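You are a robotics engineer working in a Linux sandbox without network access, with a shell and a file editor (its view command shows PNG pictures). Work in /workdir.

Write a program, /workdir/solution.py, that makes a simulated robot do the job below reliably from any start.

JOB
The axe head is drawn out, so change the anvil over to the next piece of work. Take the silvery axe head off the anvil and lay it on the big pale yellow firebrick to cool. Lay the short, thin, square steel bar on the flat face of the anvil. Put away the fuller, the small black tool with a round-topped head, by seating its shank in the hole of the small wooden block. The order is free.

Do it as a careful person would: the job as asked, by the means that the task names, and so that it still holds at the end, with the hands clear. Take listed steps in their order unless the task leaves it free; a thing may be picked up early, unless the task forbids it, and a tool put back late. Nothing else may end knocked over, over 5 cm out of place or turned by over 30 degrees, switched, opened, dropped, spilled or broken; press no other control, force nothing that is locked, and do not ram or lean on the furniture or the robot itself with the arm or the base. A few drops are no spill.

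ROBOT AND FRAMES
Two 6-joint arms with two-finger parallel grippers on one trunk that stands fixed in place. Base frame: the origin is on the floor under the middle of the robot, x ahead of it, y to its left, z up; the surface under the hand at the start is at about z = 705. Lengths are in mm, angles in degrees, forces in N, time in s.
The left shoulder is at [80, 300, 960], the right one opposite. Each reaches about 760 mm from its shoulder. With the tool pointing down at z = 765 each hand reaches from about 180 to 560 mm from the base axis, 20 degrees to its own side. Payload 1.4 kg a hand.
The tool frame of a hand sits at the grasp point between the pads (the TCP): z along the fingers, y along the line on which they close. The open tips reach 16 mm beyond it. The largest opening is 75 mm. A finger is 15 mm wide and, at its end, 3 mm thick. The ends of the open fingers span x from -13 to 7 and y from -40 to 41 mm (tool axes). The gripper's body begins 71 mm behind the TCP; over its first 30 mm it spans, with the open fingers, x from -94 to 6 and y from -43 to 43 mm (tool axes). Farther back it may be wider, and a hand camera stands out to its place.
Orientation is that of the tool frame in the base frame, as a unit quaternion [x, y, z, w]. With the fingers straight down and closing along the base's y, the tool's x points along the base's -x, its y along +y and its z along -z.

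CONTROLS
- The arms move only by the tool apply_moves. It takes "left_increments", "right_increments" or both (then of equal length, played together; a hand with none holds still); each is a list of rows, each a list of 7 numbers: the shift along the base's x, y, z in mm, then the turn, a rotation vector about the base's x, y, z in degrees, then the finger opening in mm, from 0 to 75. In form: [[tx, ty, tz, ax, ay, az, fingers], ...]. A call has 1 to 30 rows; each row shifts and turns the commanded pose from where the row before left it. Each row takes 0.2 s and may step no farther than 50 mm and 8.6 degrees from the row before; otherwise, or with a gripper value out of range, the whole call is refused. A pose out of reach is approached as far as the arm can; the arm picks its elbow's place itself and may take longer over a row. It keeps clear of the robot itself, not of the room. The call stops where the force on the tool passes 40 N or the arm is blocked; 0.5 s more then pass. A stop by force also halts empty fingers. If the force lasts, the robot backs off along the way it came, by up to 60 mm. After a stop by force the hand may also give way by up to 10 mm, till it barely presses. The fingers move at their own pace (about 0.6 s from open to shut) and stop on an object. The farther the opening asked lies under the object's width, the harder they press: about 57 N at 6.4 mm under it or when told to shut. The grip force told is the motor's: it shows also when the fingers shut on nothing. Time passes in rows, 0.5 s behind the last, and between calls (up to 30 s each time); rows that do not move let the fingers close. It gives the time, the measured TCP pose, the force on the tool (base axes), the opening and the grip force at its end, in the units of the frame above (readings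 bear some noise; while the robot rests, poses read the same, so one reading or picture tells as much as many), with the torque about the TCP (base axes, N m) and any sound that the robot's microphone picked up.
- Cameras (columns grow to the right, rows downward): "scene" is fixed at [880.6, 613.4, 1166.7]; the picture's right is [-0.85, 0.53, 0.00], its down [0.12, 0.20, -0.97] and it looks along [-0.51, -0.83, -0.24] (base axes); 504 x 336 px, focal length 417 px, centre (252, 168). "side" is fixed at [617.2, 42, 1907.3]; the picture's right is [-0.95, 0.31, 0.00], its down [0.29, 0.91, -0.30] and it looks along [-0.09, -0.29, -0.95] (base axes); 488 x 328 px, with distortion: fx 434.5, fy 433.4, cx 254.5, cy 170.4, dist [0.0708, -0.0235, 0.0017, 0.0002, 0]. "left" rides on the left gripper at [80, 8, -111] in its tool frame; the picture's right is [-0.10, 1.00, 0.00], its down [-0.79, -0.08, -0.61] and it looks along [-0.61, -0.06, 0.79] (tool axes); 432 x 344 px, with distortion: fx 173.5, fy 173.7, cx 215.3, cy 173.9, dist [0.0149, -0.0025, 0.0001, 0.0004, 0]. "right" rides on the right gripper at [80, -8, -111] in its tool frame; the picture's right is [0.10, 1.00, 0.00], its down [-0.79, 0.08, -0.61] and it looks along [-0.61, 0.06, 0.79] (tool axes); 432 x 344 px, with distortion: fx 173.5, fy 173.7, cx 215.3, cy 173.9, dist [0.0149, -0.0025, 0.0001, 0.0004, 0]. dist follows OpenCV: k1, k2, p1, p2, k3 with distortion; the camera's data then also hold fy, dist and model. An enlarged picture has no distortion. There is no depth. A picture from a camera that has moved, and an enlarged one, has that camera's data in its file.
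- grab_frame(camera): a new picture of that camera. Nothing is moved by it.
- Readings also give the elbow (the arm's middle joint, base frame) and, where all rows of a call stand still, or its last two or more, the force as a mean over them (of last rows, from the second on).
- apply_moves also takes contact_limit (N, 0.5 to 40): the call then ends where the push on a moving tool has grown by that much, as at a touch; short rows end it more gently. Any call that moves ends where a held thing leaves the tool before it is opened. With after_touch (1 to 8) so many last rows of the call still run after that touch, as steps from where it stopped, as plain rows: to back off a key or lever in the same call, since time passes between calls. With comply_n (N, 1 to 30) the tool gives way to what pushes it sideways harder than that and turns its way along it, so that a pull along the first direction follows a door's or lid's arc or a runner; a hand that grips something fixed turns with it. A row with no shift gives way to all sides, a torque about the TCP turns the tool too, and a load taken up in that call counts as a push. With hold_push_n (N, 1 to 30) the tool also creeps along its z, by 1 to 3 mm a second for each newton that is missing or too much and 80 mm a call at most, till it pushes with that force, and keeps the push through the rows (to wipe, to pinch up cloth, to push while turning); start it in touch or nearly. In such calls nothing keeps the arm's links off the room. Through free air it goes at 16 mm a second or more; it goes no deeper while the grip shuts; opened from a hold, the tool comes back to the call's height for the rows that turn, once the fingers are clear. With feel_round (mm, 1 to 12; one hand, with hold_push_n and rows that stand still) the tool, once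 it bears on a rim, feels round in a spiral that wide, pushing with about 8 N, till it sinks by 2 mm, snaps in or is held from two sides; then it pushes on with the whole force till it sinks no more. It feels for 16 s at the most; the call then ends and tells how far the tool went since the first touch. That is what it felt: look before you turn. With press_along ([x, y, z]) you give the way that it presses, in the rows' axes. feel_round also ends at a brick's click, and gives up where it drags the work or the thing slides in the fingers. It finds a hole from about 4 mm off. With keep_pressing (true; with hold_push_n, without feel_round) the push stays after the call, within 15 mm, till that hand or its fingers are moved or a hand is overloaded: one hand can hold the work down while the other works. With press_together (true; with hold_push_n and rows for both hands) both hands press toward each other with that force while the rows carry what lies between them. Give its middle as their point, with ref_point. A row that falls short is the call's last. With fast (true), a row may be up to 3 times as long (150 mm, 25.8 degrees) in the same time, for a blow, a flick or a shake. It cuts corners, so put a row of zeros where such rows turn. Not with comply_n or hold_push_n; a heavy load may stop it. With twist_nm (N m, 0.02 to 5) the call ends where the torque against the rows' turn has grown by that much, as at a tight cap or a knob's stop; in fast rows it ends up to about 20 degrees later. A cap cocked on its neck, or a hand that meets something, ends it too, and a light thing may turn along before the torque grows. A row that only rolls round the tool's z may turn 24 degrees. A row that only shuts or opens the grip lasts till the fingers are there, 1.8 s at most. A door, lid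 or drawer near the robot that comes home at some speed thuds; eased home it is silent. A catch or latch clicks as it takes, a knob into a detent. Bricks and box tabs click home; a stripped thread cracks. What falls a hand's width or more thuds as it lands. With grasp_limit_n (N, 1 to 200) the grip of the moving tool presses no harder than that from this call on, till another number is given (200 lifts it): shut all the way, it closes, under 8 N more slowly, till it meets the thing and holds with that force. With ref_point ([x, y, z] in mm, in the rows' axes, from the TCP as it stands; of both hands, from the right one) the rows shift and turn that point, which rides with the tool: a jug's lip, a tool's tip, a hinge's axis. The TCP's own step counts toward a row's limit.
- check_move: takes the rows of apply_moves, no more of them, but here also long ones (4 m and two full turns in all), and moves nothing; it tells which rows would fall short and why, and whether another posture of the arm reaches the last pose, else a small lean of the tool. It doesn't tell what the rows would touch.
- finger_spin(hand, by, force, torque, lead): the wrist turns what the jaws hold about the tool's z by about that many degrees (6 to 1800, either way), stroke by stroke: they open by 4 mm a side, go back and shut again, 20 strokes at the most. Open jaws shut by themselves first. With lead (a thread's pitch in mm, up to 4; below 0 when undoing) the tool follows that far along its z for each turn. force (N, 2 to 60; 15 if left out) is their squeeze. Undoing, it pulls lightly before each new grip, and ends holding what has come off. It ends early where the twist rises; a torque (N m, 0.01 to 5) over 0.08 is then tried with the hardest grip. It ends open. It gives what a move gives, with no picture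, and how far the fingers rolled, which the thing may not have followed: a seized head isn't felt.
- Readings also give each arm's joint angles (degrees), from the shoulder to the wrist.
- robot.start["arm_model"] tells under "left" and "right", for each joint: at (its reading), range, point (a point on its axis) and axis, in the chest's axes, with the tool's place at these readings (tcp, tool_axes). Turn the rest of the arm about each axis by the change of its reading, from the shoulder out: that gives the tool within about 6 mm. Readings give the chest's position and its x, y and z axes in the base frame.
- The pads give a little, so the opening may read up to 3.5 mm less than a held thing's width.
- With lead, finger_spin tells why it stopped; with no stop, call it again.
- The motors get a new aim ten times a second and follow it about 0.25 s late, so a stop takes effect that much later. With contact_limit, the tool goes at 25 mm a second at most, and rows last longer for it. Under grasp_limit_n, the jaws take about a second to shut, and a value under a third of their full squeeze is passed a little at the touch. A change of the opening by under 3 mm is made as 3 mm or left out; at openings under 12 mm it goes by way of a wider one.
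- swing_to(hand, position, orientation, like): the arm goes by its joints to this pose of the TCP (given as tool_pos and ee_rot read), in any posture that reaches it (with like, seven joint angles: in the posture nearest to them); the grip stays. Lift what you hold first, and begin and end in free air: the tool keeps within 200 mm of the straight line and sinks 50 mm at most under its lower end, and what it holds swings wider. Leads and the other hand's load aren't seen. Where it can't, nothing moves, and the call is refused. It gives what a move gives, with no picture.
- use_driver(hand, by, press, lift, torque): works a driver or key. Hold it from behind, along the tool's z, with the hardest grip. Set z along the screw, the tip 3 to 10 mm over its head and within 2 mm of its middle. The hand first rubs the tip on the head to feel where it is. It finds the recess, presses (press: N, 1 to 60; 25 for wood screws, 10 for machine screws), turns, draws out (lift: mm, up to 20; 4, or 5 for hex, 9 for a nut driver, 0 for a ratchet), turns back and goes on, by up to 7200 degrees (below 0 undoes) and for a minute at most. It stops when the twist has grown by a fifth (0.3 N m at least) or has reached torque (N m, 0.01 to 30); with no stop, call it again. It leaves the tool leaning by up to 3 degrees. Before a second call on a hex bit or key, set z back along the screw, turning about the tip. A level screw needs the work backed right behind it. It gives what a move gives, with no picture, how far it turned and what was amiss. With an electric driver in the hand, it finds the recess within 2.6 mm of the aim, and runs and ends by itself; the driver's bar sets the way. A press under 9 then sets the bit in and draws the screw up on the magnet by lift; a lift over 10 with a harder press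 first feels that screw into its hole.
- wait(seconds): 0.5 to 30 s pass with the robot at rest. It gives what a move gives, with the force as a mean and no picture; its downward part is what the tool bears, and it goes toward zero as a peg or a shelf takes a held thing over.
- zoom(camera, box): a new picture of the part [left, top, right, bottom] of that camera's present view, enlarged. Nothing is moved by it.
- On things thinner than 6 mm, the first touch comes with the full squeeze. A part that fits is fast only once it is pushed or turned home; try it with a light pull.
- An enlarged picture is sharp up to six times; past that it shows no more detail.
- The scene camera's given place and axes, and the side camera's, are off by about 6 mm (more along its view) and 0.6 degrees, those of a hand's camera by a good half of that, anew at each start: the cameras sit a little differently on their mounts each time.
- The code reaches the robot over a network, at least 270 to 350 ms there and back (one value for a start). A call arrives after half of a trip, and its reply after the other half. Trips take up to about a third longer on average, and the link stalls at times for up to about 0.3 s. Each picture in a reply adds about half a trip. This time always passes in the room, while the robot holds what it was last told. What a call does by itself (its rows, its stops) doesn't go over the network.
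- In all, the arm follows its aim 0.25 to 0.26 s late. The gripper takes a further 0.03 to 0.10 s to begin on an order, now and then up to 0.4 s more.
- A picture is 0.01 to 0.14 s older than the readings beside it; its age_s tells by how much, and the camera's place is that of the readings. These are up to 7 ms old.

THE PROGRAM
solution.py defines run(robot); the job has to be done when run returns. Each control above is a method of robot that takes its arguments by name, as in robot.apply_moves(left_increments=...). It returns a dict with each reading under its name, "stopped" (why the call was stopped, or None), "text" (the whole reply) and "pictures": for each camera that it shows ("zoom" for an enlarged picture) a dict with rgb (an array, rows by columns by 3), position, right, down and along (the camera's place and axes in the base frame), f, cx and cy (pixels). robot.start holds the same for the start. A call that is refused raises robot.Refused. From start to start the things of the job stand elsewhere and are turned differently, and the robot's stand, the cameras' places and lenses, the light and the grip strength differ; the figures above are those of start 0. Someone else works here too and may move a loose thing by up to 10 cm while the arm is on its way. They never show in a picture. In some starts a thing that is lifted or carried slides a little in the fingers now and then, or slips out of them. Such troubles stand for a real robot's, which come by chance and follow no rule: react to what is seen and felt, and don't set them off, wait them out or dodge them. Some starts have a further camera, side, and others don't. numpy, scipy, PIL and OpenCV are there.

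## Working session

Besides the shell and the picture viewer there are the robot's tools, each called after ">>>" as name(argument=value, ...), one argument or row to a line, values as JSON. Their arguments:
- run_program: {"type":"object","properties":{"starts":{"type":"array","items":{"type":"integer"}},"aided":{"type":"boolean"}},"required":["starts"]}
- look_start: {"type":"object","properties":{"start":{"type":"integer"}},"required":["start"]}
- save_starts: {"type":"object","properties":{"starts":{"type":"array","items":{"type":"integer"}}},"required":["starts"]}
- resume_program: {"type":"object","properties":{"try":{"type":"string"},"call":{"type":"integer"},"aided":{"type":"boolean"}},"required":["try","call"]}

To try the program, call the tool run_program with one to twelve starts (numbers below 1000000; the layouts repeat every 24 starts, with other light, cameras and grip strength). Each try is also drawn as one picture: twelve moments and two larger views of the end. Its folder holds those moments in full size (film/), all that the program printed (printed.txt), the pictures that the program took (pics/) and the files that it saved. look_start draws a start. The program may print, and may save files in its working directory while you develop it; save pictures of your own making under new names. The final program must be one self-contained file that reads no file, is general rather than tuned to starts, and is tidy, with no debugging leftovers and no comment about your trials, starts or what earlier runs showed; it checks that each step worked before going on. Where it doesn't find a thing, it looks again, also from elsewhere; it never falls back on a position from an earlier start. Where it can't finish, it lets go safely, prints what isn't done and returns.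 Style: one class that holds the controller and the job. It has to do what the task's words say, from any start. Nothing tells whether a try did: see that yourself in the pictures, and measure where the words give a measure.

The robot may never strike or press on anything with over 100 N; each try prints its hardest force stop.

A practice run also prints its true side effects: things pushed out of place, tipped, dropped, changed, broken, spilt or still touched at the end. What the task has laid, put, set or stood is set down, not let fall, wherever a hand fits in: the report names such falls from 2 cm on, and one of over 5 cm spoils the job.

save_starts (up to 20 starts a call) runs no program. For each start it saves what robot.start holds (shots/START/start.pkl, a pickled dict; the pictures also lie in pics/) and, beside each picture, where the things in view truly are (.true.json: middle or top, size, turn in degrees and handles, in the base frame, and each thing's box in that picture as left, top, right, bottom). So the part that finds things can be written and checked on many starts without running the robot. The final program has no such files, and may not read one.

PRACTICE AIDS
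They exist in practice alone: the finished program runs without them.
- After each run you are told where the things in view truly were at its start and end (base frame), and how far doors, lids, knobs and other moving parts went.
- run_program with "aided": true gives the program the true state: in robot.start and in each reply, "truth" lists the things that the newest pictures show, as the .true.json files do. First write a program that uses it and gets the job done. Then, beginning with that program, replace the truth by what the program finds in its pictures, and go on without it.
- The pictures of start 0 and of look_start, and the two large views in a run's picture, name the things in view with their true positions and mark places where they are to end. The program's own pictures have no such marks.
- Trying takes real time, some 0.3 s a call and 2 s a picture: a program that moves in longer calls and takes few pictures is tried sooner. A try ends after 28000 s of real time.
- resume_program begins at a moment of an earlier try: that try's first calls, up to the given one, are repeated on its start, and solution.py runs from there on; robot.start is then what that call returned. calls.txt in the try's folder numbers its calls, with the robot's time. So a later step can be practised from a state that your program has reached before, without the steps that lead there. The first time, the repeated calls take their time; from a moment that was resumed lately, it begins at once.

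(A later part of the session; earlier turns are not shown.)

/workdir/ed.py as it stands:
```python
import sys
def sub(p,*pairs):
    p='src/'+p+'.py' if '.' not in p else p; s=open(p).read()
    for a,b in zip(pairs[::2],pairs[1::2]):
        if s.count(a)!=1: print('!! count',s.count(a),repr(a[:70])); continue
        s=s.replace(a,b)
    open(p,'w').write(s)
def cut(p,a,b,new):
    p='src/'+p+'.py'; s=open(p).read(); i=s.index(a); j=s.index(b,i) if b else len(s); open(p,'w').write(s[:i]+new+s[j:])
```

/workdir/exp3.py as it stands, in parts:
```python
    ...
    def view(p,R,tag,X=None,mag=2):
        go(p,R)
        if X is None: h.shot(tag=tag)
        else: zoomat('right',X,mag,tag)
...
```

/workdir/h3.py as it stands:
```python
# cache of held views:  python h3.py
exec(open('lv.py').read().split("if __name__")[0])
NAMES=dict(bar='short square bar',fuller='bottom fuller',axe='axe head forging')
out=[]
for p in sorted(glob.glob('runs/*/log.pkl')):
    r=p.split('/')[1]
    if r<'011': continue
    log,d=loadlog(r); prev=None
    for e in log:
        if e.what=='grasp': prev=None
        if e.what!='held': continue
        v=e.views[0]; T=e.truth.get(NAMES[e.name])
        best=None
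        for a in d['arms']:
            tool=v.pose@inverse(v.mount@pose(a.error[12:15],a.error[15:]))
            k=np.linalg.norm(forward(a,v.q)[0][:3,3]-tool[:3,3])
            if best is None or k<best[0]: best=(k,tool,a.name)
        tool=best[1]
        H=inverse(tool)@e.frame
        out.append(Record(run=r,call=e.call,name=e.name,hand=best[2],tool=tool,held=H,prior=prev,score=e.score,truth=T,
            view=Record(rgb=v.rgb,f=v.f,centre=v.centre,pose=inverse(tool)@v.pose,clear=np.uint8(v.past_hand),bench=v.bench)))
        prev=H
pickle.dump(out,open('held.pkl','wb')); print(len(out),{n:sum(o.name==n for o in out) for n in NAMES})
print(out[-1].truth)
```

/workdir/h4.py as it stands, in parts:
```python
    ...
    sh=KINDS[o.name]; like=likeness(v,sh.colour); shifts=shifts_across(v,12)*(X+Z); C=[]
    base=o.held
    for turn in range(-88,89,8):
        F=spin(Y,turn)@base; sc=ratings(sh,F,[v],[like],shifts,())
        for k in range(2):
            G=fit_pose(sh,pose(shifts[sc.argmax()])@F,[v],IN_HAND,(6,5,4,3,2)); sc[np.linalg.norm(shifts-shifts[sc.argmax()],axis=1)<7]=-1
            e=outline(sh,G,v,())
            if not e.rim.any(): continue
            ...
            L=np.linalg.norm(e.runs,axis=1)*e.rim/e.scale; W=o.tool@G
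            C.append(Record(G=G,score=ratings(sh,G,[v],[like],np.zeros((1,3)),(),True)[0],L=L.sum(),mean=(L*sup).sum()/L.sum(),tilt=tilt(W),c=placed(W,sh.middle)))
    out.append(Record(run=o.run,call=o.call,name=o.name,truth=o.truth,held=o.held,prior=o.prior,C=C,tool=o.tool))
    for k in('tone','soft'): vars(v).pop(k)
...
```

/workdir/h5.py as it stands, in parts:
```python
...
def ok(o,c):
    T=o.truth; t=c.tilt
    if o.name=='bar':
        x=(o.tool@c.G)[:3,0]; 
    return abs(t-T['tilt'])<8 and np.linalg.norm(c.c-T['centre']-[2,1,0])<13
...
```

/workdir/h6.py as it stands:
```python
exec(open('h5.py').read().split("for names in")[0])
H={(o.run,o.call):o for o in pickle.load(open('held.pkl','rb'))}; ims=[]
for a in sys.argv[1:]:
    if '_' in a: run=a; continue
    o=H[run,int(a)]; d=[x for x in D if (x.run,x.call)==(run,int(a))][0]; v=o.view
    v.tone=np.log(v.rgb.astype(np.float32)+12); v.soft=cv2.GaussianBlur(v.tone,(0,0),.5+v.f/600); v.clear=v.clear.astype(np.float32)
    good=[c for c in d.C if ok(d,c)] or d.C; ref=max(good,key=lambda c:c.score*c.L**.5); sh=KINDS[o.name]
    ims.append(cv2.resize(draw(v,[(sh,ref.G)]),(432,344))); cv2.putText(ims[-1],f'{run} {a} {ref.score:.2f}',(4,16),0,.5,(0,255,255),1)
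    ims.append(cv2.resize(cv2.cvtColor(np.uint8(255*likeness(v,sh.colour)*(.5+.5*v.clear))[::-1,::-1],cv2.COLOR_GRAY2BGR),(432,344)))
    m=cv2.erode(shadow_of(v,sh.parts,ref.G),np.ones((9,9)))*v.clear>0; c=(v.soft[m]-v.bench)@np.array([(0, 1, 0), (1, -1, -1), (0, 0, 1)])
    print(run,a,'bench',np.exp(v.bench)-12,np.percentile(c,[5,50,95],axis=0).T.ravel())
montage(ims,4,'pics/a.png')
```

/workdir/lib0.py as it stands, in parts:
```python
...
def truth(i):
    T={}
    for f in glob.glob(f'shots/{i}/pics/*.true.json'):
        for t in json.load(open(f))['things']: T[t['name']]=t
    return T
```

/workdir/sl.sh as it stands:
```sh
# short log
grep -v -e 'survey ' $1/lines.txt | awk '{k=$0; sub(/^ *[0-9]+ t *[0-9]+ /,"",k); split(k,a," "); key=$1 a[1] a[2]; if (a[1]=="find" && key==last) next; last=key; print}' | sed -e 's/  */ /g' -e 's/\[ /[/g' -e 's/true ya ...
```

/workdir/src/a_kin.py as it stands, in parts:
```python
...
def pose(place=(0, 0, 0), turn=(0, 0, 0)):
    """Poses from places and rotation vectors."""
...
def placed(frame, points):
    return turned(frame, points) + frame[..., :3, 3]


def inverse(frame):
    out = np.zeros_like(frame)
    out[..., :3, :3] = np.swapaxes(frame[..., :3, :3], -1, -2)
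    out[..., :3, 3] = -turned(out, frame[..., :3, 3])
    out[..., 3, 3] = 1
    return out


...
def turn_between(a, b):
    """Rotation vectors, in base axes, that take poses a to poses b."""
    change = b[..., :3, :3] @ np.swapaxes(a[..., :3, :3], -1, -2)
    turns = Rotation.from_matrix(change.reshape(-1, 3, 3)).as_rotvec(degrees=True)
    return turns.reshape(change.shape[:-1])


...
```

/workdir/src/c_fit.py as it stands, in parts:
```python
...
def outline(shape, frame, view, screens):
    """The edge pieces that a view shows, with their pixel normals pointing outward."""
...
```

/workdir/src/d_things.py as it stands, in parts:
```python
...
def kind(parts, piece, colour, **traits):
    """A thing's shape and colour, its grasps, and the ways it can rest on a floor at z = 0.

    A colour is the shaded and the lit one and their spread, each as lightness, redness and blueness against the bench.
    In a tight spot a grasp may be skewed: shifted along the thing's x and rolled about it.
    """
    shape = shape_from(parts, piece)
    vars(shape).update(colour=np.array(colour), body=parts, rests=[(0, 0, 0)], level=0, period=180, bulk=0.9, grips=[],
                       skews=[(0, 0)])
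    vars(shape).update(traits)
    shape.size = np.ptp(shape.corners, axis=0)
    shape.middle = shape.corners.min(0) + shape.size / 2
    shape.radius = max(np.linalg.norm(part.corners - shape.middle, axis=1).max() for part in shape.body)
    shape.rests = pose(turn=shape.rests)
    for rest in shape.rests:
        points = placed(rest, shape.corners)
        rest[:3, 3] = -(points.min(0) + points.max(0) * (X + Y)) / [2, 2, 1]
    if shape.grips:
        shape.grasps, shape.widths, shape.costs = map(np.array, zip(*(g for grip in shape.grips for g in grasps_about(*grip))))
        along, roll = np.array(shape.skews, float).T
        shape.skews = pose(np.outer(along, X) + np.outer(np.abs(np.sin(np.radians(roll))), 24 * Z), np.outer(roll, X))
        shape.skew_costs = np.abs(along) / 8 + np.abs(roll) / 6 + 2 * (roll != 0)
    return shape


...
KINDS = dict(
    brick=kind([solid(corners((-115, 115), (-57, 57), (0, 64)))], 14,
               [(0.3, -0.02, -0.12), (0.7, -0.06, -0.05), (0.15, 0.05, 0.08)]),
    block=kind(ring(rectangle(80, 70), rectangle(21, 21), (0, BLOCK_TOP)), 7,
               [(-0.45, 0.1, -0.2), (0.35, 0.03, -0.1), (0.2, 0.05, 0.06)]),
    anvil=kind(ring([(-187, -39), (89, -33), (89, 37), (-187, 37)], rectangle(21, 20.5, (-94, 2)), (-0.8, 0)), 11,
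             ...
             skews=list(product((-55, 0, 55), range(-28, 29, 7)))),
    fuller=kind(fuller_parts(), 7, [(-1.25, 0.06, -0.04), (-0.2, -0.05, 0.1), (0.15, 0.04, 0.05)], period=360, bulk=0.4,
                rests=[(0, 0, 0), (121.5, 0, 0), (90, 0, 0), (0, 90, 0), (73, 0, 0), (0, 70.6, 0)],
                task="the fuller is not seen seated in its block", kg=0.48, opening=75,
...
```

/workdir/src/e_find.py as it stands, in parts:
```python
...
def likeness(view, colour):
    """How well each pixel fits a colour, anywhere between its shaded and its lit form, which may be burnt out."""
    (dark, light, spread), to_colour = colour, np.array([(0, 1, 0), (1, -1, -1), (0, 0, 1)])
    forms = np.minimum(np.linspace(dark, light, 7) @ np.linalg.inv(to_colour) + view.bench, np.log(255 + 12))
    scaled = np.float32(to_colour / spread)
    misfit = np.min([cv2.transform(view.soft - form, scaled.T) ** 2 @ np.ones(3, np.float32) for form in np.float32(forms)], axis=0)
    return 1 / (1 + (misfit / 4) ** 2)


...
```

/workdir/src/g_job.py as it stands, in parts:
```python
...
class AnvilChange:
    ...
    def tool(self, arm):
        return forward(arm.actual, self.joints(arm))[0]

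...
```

View /workdir/pics/a.png

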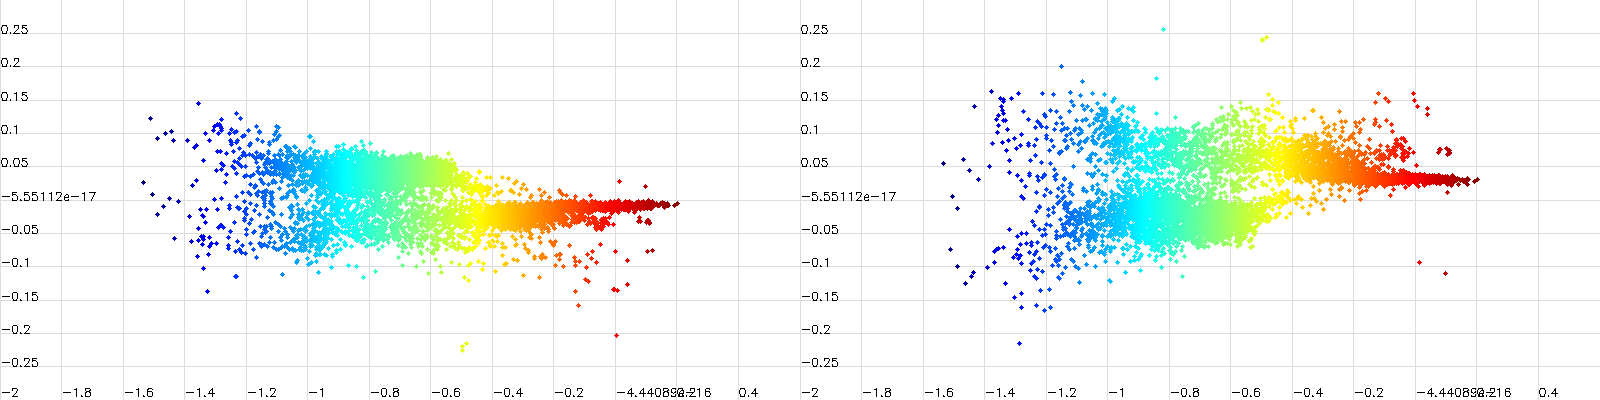

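```bash
cd /workdir; cat > e1.py <<'EOF'
from ed import *
sub('src/e_find.py','''    """How well each pixel fits a colour, anywhere between its shaded and its lit form, which may be burnt out."""
    (dark, light, spread), to_colour = colour, np.array([(0, 1, 0), (1, -1, -1), (0, 0, 1)])
    forms = np.minimum(np.linspace(dark, light, 7) @ np.linalg.inv(to_colour) + view.bench, np.log(255 + 12))
    scaled = np.float32(to_colour / spread)
''','''    """How well each pixel fits a colour, anywhere between its shaded and its lit forms, which may be burnt out."""
    to_colour = np.array([(0, 1, 0), (1, -1, -1), (0, 0, 1)])
    forms = np.linspace(colour[:-2], colour[1:-1], 7).reshape(-1, 3)
    forms = np.minimum(forms @ np.linalg.inv(to_colour) + view.bench, np.log(255 + 12))
    scaled = np.float32(to_colour / colour[-1])
''')
sub('src/d_things.py','''[(-1.25, 0.06, -0.04), (-0.2, -0.05, 0.1), (0.15, 0.04, 0.05)], period=360, bulk=0.4,
                rests''','''[(-1.25, 0.06, -0.04), (-0.2, -0.04, 0.07), (-1.2, -0.06, 0.11), (0.15, 0.04, 0.05)],
                period=360, bulk=0.4, rests''',"A colour is the shaded and the lit one and their spread,","A colour is a chain of shaded and lit forms, then their spread,")
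EOF
python e1.py; (OMP_NUM_THREADS=1 python h4.py 0 & OMP_NUM_THREADS=1 python h4.py 1; wait)
cat > h8.py <<'EOF'
exec(open('h5.py').read().split("for names in")[0])
def track(f,kt,ks,names,verbose=False,sure=.4):
    rng=np.random.default_rng(0); n=bad=big=0; prior=None; E=[]
    for o in D:
        if o.name not in names: continue
        good=[c for c in o.C if o.truth and ok(o,c)]
        if o.prior is None or prior is None:
            ref=max(good,key=lambda c:(c.mean-.45)*c.L).G if good else o.held
            prior=pose([rng.normal()*3,0,rng.normal()*3],rng.normal()*4*Y)@ref
        def key(c):
            ch=c.G@inverse(prior); return f(c)-kt*np.linalg.norm(turn_between(np.eye(4),ch))-ks*np.linalg.norm(ch[:3,3])
        c=max(o.C,key=key)
        if c.score>sure: prior=c.G
        if not good: continue
        W=o.tool@prior; r=Record(tilt=np.degrees(np.arccos(np.clip(W[2,2],-1,1))),c=placed(W,KINDS[o.name].middle),G=prior); n+=1; E.append(abs(r.tilt-o.truth['tilt']))
        if not ok(o,r):
            bad+=1; big+=E[-1]>15
            if verbose: print(o.run,o.call,f"tilt {r.tilt:.0f}/{o.truth['tilt']} s {c.score:.2f}",r.c-o.truth['centre'])
    return n,bad,int(big),round(np.mean(E),2)
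if __name__=='__main__':
  for names in (('fuller',),('axe','bar')):
    for nm,f in dict(s35=lambda c:(c.score-.35)*c.L,s25=lambda c:(c.score-.25)*c.L,m45=lambda c:(c.mean-.45)*c.L,m35=lambda c:(c.mean-.35)*c.L).items():
        print(names,nm,[track(f,kt,ks,names) for kt,ks in((0,0),(.15,.5),(.3,.5),(.3,1),(.5,1.5))])
  track(lambda c:(c.score-.35)*c.L,.3,1,('fuller','axe','bar'),True)
EOF
python h8.py
```

```text
('fuller',) s35 [(231, 24, 5, np.float64(2.24)), (231, 16, 4, np.float64(1.78)), (231, 11, 4, np.float64(1.57)), (231, 12, 4, np.float64(1.58)), (231, 5, 3, np.float64(1.12))]
('fuller',) s25 [(231, 53, 7, np.float64(3.7)), (231, 35, 5, np.float64(2.71)), (231, 19, 4, np.float64(1.94)), (231, 15, 4, np.float64(1.77)), (231, 10, 3, np.float64(1.38))]
('fuller',) m45 [(231, 8, 8, np.float64(1.78)), (231, 7, 5, np.float64(1.37)), (231, 6, 4, np.float64(1.32)), (231, 6, 4, np.float64(1.29)), (231, 5, 3, np.float64(1.11))]
('fuller',) m35 [(231, 10, 6, np.float64(1.74)), (231, 6, 4, np.float64(1.32)), (231, 6, 4, np.float64(1.32)), (231, 5, 3, np.float64(1.12)), (231, 5, 3, np.float64(1.12))]
('axe', 'bar') s35 [(65, 18, 5, np.float64(6.53)), (65, 15, 3, np.float64(4.08)), (65, 12, 2, np.float64(3.65)), (65, 10, 2, np.float64(3.61)), (65, 9, 2, np.float64(3.39))]
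('axe', 'bar') s25 [(65, 19, 5, np.float64(6.61)), (65, 14, 4, np.float64(5.44)), (65, 12, 2, np.float64(3.87)), (65, 10, 3, np.float64(3.79)), (65, 9, 2, np.float64(3.37))]
('axe', 'bar') m45 [(65, 18, 4, np.float64(6.37)), (65, 13, 2, np.float64(3.33)), (65, 13, 2, np.float64(3.33)), (65, 10, 2, np.float64(2.95)), (65, 9, 2, np.float64(3.14))]
('axe', 'bar') m35 [(65, 18, 4, np.float64(6.46)), (65, 12, 2, np.float64(3.35)), (65, 12, 2, np.float64(3.37)), (65, 9, 2, np.float64(3.09)), (65, 9, 2, np.float64(3.15))]
012_start13 77 tilt 11/1 s 0.62 [-0.74  0.99 -6.69]
012_start13 85 tilt 10/1 s 0.58 [-2.77 -0.87 -4.34]
012_start13 94 tilt 11/1 s 0.61 [-4.08 -1.87 -4.1 ]
012_start13 96 tilt 9/0 s 0.59 [-3.02 -1.2  -3.12]
012_start13 100 tilt 9/1 s 0.59 [-2.53 -0.77 -3.62]
012_start13 105 tilt 9/1 s 0.60 [-2.12 -0.23 -4.31]
012_start14 37 tilt 4/4 s 0.66 [ 2.35 13.6   4.57]
013_start1 73 tilt 57/62 s 0.72 [  1.99  -2.12 -13.8 ]
013_start14 35 tilt 5/5 s 0.53 [ 7.96 11.13  7.18]
013_start2 65 tilt 2/3 s 0.82 [-10.62  -1.84  -1.42]
015_start3 103 tilt 6/13 s 0.70 [  6.26   1.86 -13.78]
015_start4 40 tilt 15/4 s 0.43 [ 6.76  8.3  15.96]
015_start6 128 tilt 51/1 s 0.77 [ 4.07 -3.51  7.83]
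016_start7 102 tilt 9/1 s 0.06 [ 3.81 -3.74 15.03]
016_start8 338 tilt 90/103 s 0.77 [12.76 -4.15 -4.07]
016_start8 517 tilt 47/33 s 0.49 [-2.17 -2.93  0.33]
016_start8 520 tilt 52/34 s 0.48 [-3.57 -4.61  4.52]
016_start8 523 tilt 51/35 s 0.51 [-2.79 -3.33  2.14]
016_start8 528 tilt 53/38 s 0.37 [-2.55 -2.96  2.33]
```

```bash
cd /workdir; cat >> h8.py <<'EOF'
  print(); track(lambda c:(c.score-.35)*c.L,.5,1.5,('fuller','axe','bar'),True)
  print(); track(lambda c:(c.mean-.4)*c.L,.5,1.5,('fuller','axe','bar'),True)
EOF
python h8.py | tail -28; sh sl.sh runs/015_start6 | grep -v 'miss False' | grep -A22 'grasp fuller' | head -40; python lv.py 015_start6 105:held 109:held 128:held 016_start7 102:held 015_start4 40:held 013_start1 73:held 015_start3 103:held  2>&1 | tail -1
```

```text
013_start1 73 tilt 57/62 s 0.72 [  1.99  -2.12 -13.8 ]
013_start14 35 tilt 5/5 s 0.53 [ 7.96 11.13  7.18]
013_start2 65 tilt 2/3 s 0.82 [-10.62  -1.84  -1.42]
015_start3 103 tilt 6/13 s 0.70 [  6.26   1.86 -13.78]
015_start4 40 tilt 15/4 s 0.43 [ 6.76  8.3  15.96]
016_start7 102 tilt 9/1 s 0.06 [ 3.81 -3.74 15.03]
016_start7 105 tilt 1/7 s 0.08 [ 5.16  1.54 14.81]
016_start8 181 tilt 28/16 s 0.63 [3.84 1.66 6.48]
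016_start8 338 tilt 90/103 s 0.77 [12.76 -4.15 -4.07]
016_start8 517 tilt 47/33 s 0.49 [-2.17 -2.93  0.33]
016_start8 520 tilt 52/34 s 0.48 [-3.57 -4.61  4.52]
016_start8 523 tilt 51/35 s 0.51 [-2.79 -3.33  2.14]
016_start8 528 tilt 53/38 s 0.37 [-2.55 -2.96  2.33]

012_start14 37 tilt 4/4 s 0.66 [ 2.35 13.6   4.57]
013_start1 75 tilt 64/64 s 0.73 [-3.53 -0.32 12.76]
013_start14 29 tilt 4/2 s 0.48 [ 9.65  2.1  10.57]
013_start14 35 tilt 5/5 s 0.53 [ 7.96 11.13  7.18]
013_start2 65 tilt 2/3 s 0.82 [-10.62  -1.84  -1.42]
015_start3 103 tilt 6/13 s 0.70 [  6.26   1.86 -13.78]
016_start5 65 tilt 29/3 s 0.42 [ 3.74 -0.66 16.68]
016_start5 69 tilt 33/2 s 0.20 [ 3.47  2.93 16.64]
016_start7 102 tilt 9/1 s 0.06 [ 3.81 -3.74 15.03]
016_start8 338 tilt 90/103 s 0.77 [12.76 -4.15 -4.07]
016_start8 517 tilt 47/33 s 0.49 [-2.17 -2.93  0.33]
016_start8 520 tilt 52/34 s 0.48 [-3.57 -4.61  4.52]
016_start8 523 tilt 51/35 s 0.51 [-2.79 -3.33  2.14]
016_start8 528 tilt 53/38 s 0.38 [-2.55 -2.96  2.33]
 97 t 350 grasp fuller [489.9 54.6 740.7] y -8 t 0 s 0.00 gaps [74.9, 74.9]
101 t 358 held fuller [490.5 54.5 766.9] y -8 t 1 s 0.77 err [-4.5 -0.5 3.9] T -98 t 1 ch [-1.2 0.2 -0.4] [-0.3 -0.8 -0.2]
101 t 358 goal fuller [457.2 -388.4 752.1] y -134 t 0 s 3.19
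105 t 375 rec block [459.4 -390.8 726.3] y -134 t 0 s 0.70
106 t 375 held fuller [461.2 -389.5 843.8] y -134 t 10 s 0.63 err [1.2 -2.5 -4.2] T 136 t 1 ch [-2.9 -0.4 7. ] [-0.2 11.1 -0.4]
106 t 375 goal fuller [459.4 -390.8 747.3] y -134 t 0 s 0.74
109 t 385 held fuller [464.2 -398.6 814.2] y -135 t 49 s 0.62 err [10.2 -11.6 13.2] T 135 t 11 ch [-2.8 -0. -2.5] [-0. -48.4 0.3]
109 t 385 rec block [460. -390.4 726.8] y -134 t 0 s 0.62
 end [28.5 -21.1 41.9]
119 t 433 held fuller [441.8 -376.2 792.7] y -134 t 38 s 0.65 err [-0.2 -0.2 2.7] T 136 t 37 ch [7.6 0.1 -5.1] [0. 37.9 -0.1]
119 t 433 rec block [459.5 -388.8 727.4] y -134 t 0 s 0.60
 end [-38.6 19.9 15.3]
128 t 476 held fuller [458.1 -389.5 796.8] y -134 t 23 s 0.47 err [1.1 -0.5 7.8] T 135 t 1 ch [2.6 -0.3 -5. ] [0.1 -22.3 -0.3]
128 t 476 rec block [459.8 -389.2 727.6] y -134 t 0 s 0.70
 end [9.9 -7.9 14.5]
136 t 511 held fuller [454.4 -385.5 788.2] y -135 t 22 s 0.63 err [0.4 -0.5 2.2] T 135 t 22 ch [-0.4 0.3 4.5] [0.3 21.6 0.4]
136 t 511 rec block [460. -388.9 727.7] y -134 t 0 s 0.68
 end [-17.3 9.1 5.6]
 depth [-1.7 -0.5 -13.5]
 seated [0.6 0.2 -32.3]
148 t 569 laid fuller [461.3 -389.2 752.6] y -134 t 1 s 0.00 gaps [43.8, 74.9]
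155 t 587 find fuller [461.3 -388.1 744.3] y 47 t 0 s 0.76 err [1.3 0.9 -4.7] T 134 t 0
errors [array([2.6, -2.6, -0.6, -0.2, 0.7, 2.4]), array([0., 0., 0., 0., 0., 0.])]
IndexError: list index out of range
```

```bash
cd /workdir; python h6.py 016_start5 65 69 016_start7 102 105 015_start4 40 016_start8 181
```

```text
016_start5 65 bench [118.53  98.07  83.09] [-0.83 -0.5  -0.24 -0.19 -0.15 -0.12  0.18  0.23  0.27]
016_start5 69 bench [118.53  98.07  83.09] [-0.81  0.06  0.23 -0.18 -0.02  0.   -0.06 -0.04  0.22]
016_start7 102 bench [108.7   97.87  83.83] [-0.69 -0.14  0.03 -0.16  0.06  0.08 -0.17 -0.15  0.16]
016_start7 105 bench [108.7   97.87  83.83] [-0.78 -0.57 -0.01 -0.17 -0.13 -0.09  0.1   0.14  0.19]
015_start4 40 bench [106.62  90.92  75.11] [-0.95  0.04  0.29 -0.19 -0.07  0.   -0.07  0.05  0.23]
016_start8 181 bench [155.94 122.86  99.35] [-0.92 -0.35 -0.19 -0.19 -0.17 -0.07  0.07  0.22  0.24]
```

View /workdir/pics/a.png

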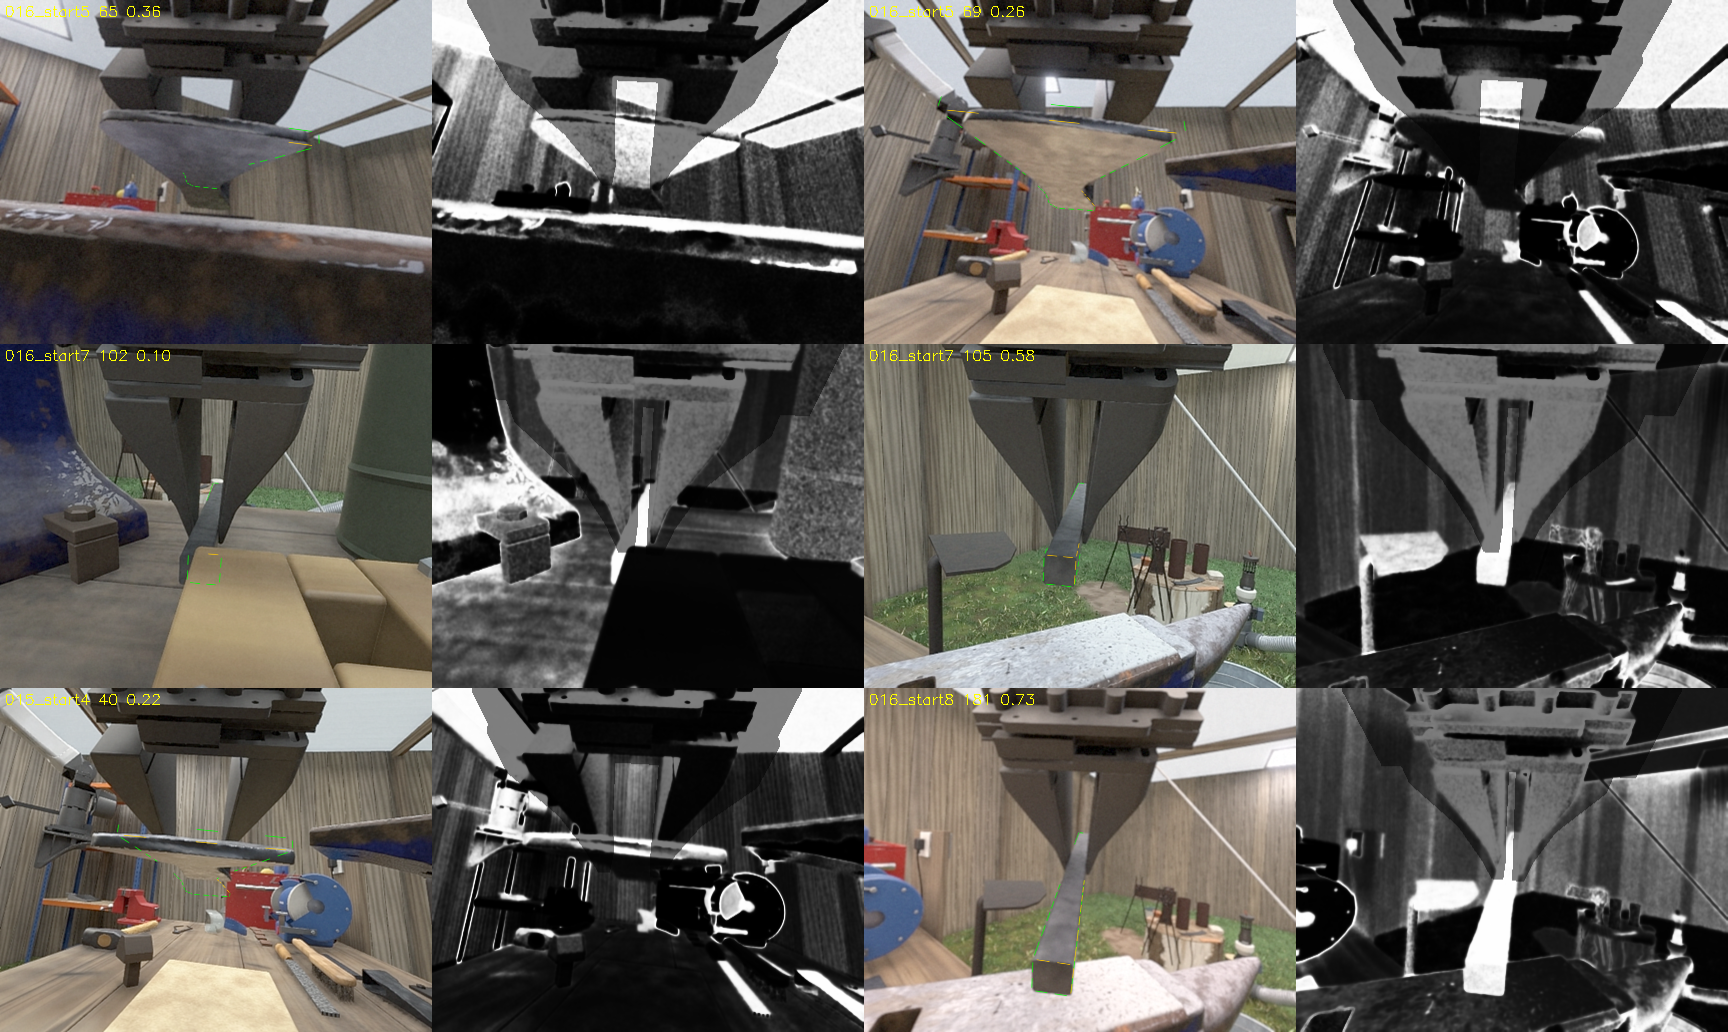

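```bash
cd /workdir; cat > h9.py <<'EOF'
exec(open('h5.py').read().split("for names in")[0])
def track(f,pen,names,verbose=False,sure=.4,seed=0):
    rng=np.random.default_rng(seed); n=bad=big=0; prior=None; E=[]
    for o in D:
        if o.name not in names: continue
        good=[c for c in o.C if o.truth and ok(o,c)]
        if o.prior is None or prior is None:
            ref=max(good,key=lambda c:(c.score-.35)*c.L).G if good and o.name=='fuller' else o.held
            prior=pose([rng.normal()*3,0,rng.normal()*3],rng.normal()*3*Y)@ref
        def key(c):
            ch=c.G@inverse(prior); return f(c)-pen(np.linalg.norm(turn_between(np.eye(4),ch)),np.linalg.norm(ch[:3,3]))
        c=max(o.C,key=key)
        if key(c)>0 and c.score>sure: prior=c.G
        if not good: continue
        W=o.tool@prior; r=Record(tilt=np.degrees(np.arccos(np.clip(W[2,2],-1,1))),c=placed(W,KINDS[o.name].middle),G=prior); n+=1; E.append(abs(r.tilt-o.truth['tilt']))
        if not ok(o,r):
            bad+=1; big+=E[-1]>15
            if verbose: print(o.run,o.call,f"tilt {r.tilt:.0f}/{o.truth['tilt']} s {c.score:.2f} key {key(c):.0f}",r.c-o.truth['centre'])
    return n,bad,int(big),float(round(np.mean(E),2))
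P=dict(lin=lambda t,s:.5*t+1.5*s,sq=lambda t,s:4*np.sqrt(t+3*s),sq3=lambda t,s:3*np.sqrt(t+3*s),sat=lambda t,s:min(.6*t+1.8*s,25),sat35=lambda t,s:min(.6*t+1.8*s,35),lg=lambda t,s:15*np.log1p((t+3*s)/15),lg2=lambda t,s:20*np.log1p((t+2*s)/20))
for names in (('fuller',),('axe','bar')):
    for k,p in P.items(): print(names,k,[track(lambda c:(c.score-t)*c.L,p,names) for t in(.3,.35,.4,.45)])
track(lambda c:(c.score-.35)*c.L,P['lg'],('fuller','axe','bar'),True)
EOF
python h9.py
```

```text
('fuller',) lin [(231, 5, 3, 1.13), (231, 5, 3, 1.13), (231, 5, 3, 1.12), (231, 6, 4, 1.27)]
('fuller',) sq [(231, 6, 4, 1.33), (231, 6, 4, 1.33), (231, 6, 4, 1.31), (231, 2, 1, 1.13)]
('fuller',) sq3 [(231, 12, 4, 1.58), (231, 6, 4, 1.33), (231, 6, 4, 1.33), (231, 2, 1, 1.12)]
('fuller',) sat [(231, 6, 4, 1.34), (231, 6, 4, 1.34), (231, 6, 4, 1.34), (231, 6, 4, 1.32)]
('fuller',) sat35 [(231, 5, 3, 1.13), (231, 5, 3, 1.13), (231, 5, 3, 1.13), (231, 5, 3, 1.11)]
('fuller',) lg [(231, 6, 4, 1.34), (231, 6, 4, 1.34), (231, 6, 4, 1.32), (231, 2, 1, 1.13)]
('fuller',) lg2 [(231, 6, 4, 1.34), (231, 6, 4, 1.32), (231, 6, 4, 1.31), (231, 2, 1, 1.15)]
('axe', 'bar') lin [(65, 20, 12, 10.19), (65, 19, 12, 10.19), (65, 19, 12, 10.35), (65, 19, 12, 10.34)]
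('axe', 'bar') sq [(65, 19, 12, 10.19), (65, 19, 12, 10.33), (65, 19, 12, 10.39), (65, 18, 12, 10.44)]
('axe', 'bar') sq3 [(65, 14, 4, 4.31), (65, 13, 4, 4.31), (65, 19, 12, 10.39), (65, 18, 12, 10.48)]
('axe', 'bar') sat [(65, 16, 4, 4.19), (65, 15, 4, 4.19), (65, 15, 5, 5.2), (65, 18, 12, 10.4)]
('axe', 'bar') sat35 [(65, 15, 5, 5.19), (65, 19, 12, 10.19), (65, 19, 12, 10.33), (65, 18, 12, 10.4)]
('axe', 'bar') lg [(65, 15, 4, 4.23), (65, 13, 4, 4.33), (65, 19, 12, 10.39), (65, 18, 12, 10.46)]
('axe', 'bar') lg2 [(65, 14, 4, 4.28), (65, 19, 12, 10.19), (65, 19, 12, 10.35), (65, 19, 12, 10.41)]
012_start14 37 tilt 4/4 s 0.66 key 33 [ 2.35 13.6   4.57]
013_start1 73 tilt 57/62 s 0.72 key 29 [  1.99  -2.12 -13.8 ]
013_start1 78 tilt 57/63 s 0.72 key 29 [  3.57  -1.57 -13.06]
013_start14 35 tilt 5/5 s 0.53 key 32 [ 7.96 11.13  7.18]
013_start2 65 tilt 2/3 s 0.82 key 78 [-10.62  -1.84  -1.42]
013_start2 86 tilt 21/1 s 0.59 key -11 [-5.99 -0.36 -7.48]
013_start2 90 tilt 11/11 s 0.58 key -10 [ -3.14   1.14 -13.37]
015_start6 128 tilt 51/1 s 0.77 key 44 [ 4.07 -3.51  7.83]
016_start5 120 tilt 43/1 s 0.35 key -10 [-2.25  1.15 45.09]
016_start5 123 tilt 44/1 s 0.42 key -15 [-2.62  0.21 42.02]
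016_start7 102 tilt 26/1 s 0.10 key -7 [-2.85  2.53 -9.83]
016_start7 105 tilt 18/7 s 0.08 key -9 [  0.14   3.71 -11.11]
016_start8 338 tilt 90/103 s 0.77 key 44 [12.76 -4.15 -4.07]
016_start8 517 tilt 47/33 s 0.49 key 22 [-2.17 -2.93  0.33]
016_start8 520 tilt 52/34 s 0.48 key 19 [-3.57 -4.61  4.52]
016_start8 523 tilt 51/35 s 0.51 key 24 [-2.79 -3.33  2.14]
016_start8 528 tilt 53/38 s 0.37 key -18 [-2.55 -2.96  2.33]
```

```bash
cd /workdir; python - <<'EOF'
from ed import *
sub('h3.py',"        if e.what=='grasp': prev=None\n","        if e.what=='grasp': prev=None\n        if e.what.startswith('plan'): nominal=inverse(e.frame)@e.things[e.name].frame\n","prior=prev,","prior=prev,nominal=nominal,screens=[(t.name,inverse(tool)@t.frame) for t in e.others],")
sub('h4.py',"    base=o.held\n","    base=o.nominal.copy(); base[:,3]=o.nominal[:,3]; S=[Record(shape=KINDS[k],frame=f) for k,f in o.screens]\n","shifts,())","shifts,S)","(6,5,4,3,2))","(6,5,4,3,2),S)","outline(sh,G,v,())","outline(sh,G,v,S)","np.zeros((1,3)),(),True","np.zeros((1,3)),S,True","prior=o.prior,","prior=o.prior,nominal=o.nominal,")
sub('h9.py',"prior=pose([rng.normal()*3,0,rng.normal()*3],rng.normal()*3*Y)@ref","prior=o.nominal")
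EOF
python h3.py >/dev/null; (OMP_NUM_THREADS=1 python h4.py 0 & OMP_NUM_THREADS=1 python h4.py 1; wait); sed -i "s/P\['lg'\],/P['lin'],/" h9.py; python h9.py
```

```text
('fuller',) lin [(232, 1, 0, 0.96), (232, 1, 0, 0.96), (232, 1, 0, 0.96), (232, 1, 0, 0.95)]
('fuller',) sq [(232, 1, 0, 0.95), (232, 1, 0, 0.94), (232, 0, 0, 0.9), (232, 0, 0, 0.9)]
('fuller',) sq3 [(232, 1, 0, 0.99), (232, 1, 0, 0.98), (232, 1, 0, 0.99), (232, 0, 0, 0.91)]
('fuller',) sat [(232, 1, 0, 0.95), (232, 1, 0, 0.95), (232, 1, 0, 0.95), (232, 0, 0, 0.9)]
('fuller',) sat35 [(232, 1, 0, 0.95), (232, 1, 0, 0.95), (232, 1, 0, 0.95), (232, 0, 0, 0.9)]
('fuller',) lg [(232, 1, 0, 0.94), (232, 1, 0, 0.94), (232, 1, 0, 0.95), (232, 0, 0, 0.9)]
('fuller',) lg2 [(232, 1, 0, 0.95), (232, 1, 0, 0.94), (232, 1, 0, 0.94), (232, 0, 0, 0.9)]
('axe', 'bar') lin [(65, 2, 2, 3.34), (65, 8, 8, 7.9), (65, 8, 8, 7.83), (65, 8, 8, 7.68)]
('axe', 'bar') sq [(65, 5, 2, 3.7), (65, 8, 8, 7.82), (65, 8, 8, 7.69), (65, 8, 8, 7.53)]
('axe', 'bar') sq3 [(65, 3, 0, 2.23), (65, 0, 0, 1.83), (65, 5, 2, 3.61), (65, 8, 8, 7.57)]
('axe', 'bar') sat [(65, 4, 0, 2.27), (65, 4, 0, 2.19), (65, 2, 2, 3.13), (65, 8, 8, 7.68)]
('axe', 'bar') sat35 [(65, 8, 8, 7.9), (65, 8, 8, 7.83), (65, 8, 8, 7.74), (65, 8, 8, 7.68)]
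('axe', 'bar') lg [(65, 0, 0, 1.82), (65, 0, 0, 1.83), (65, 5, 2, 3.51), (65, 8, 8, 7.68)]
('axe', 'bar') lg2 [(65, 3, 0, 2.22), (65, 5, 2, 3.78), (65, 8, 8, 7.74), (65, 8, 8, 7.64)]
013_start1 68 tilt 9/61 s 0.72 key -4 [ 3.02  0.22 -3.23]
013_start1 70 tilt 11/64 s 0.69 key -8 [ 7.36  1.45 -1.03]
013_start1 73 tilt 10/62 s 0.74 key -2 [ 3.51 -0.57 -3.2 ]
013_start1 75 tilt 11/64 s 0.70 key -7 [ 6.62  0.89 -0.42]
013_start1 78 tilt 10/63 s 0.71 key -4 [ 3.82 -0.38 -2.95]
013_start1 80 tilt 11/64 s 0.66 key -7 [ 7.66  0.75 -0.54]
013_start1 83 tilt 10/63 s 0.72 key -3 [ 3.47  0.66 -3.91]
013_start1 87 tilt 5/48 s 0.20 key -24 [ 3.33  1.63 -1.71]
016_start8 336 tilt 110/121 s 0.59 key 22 [-0.55  7.39  3.3 ]
```

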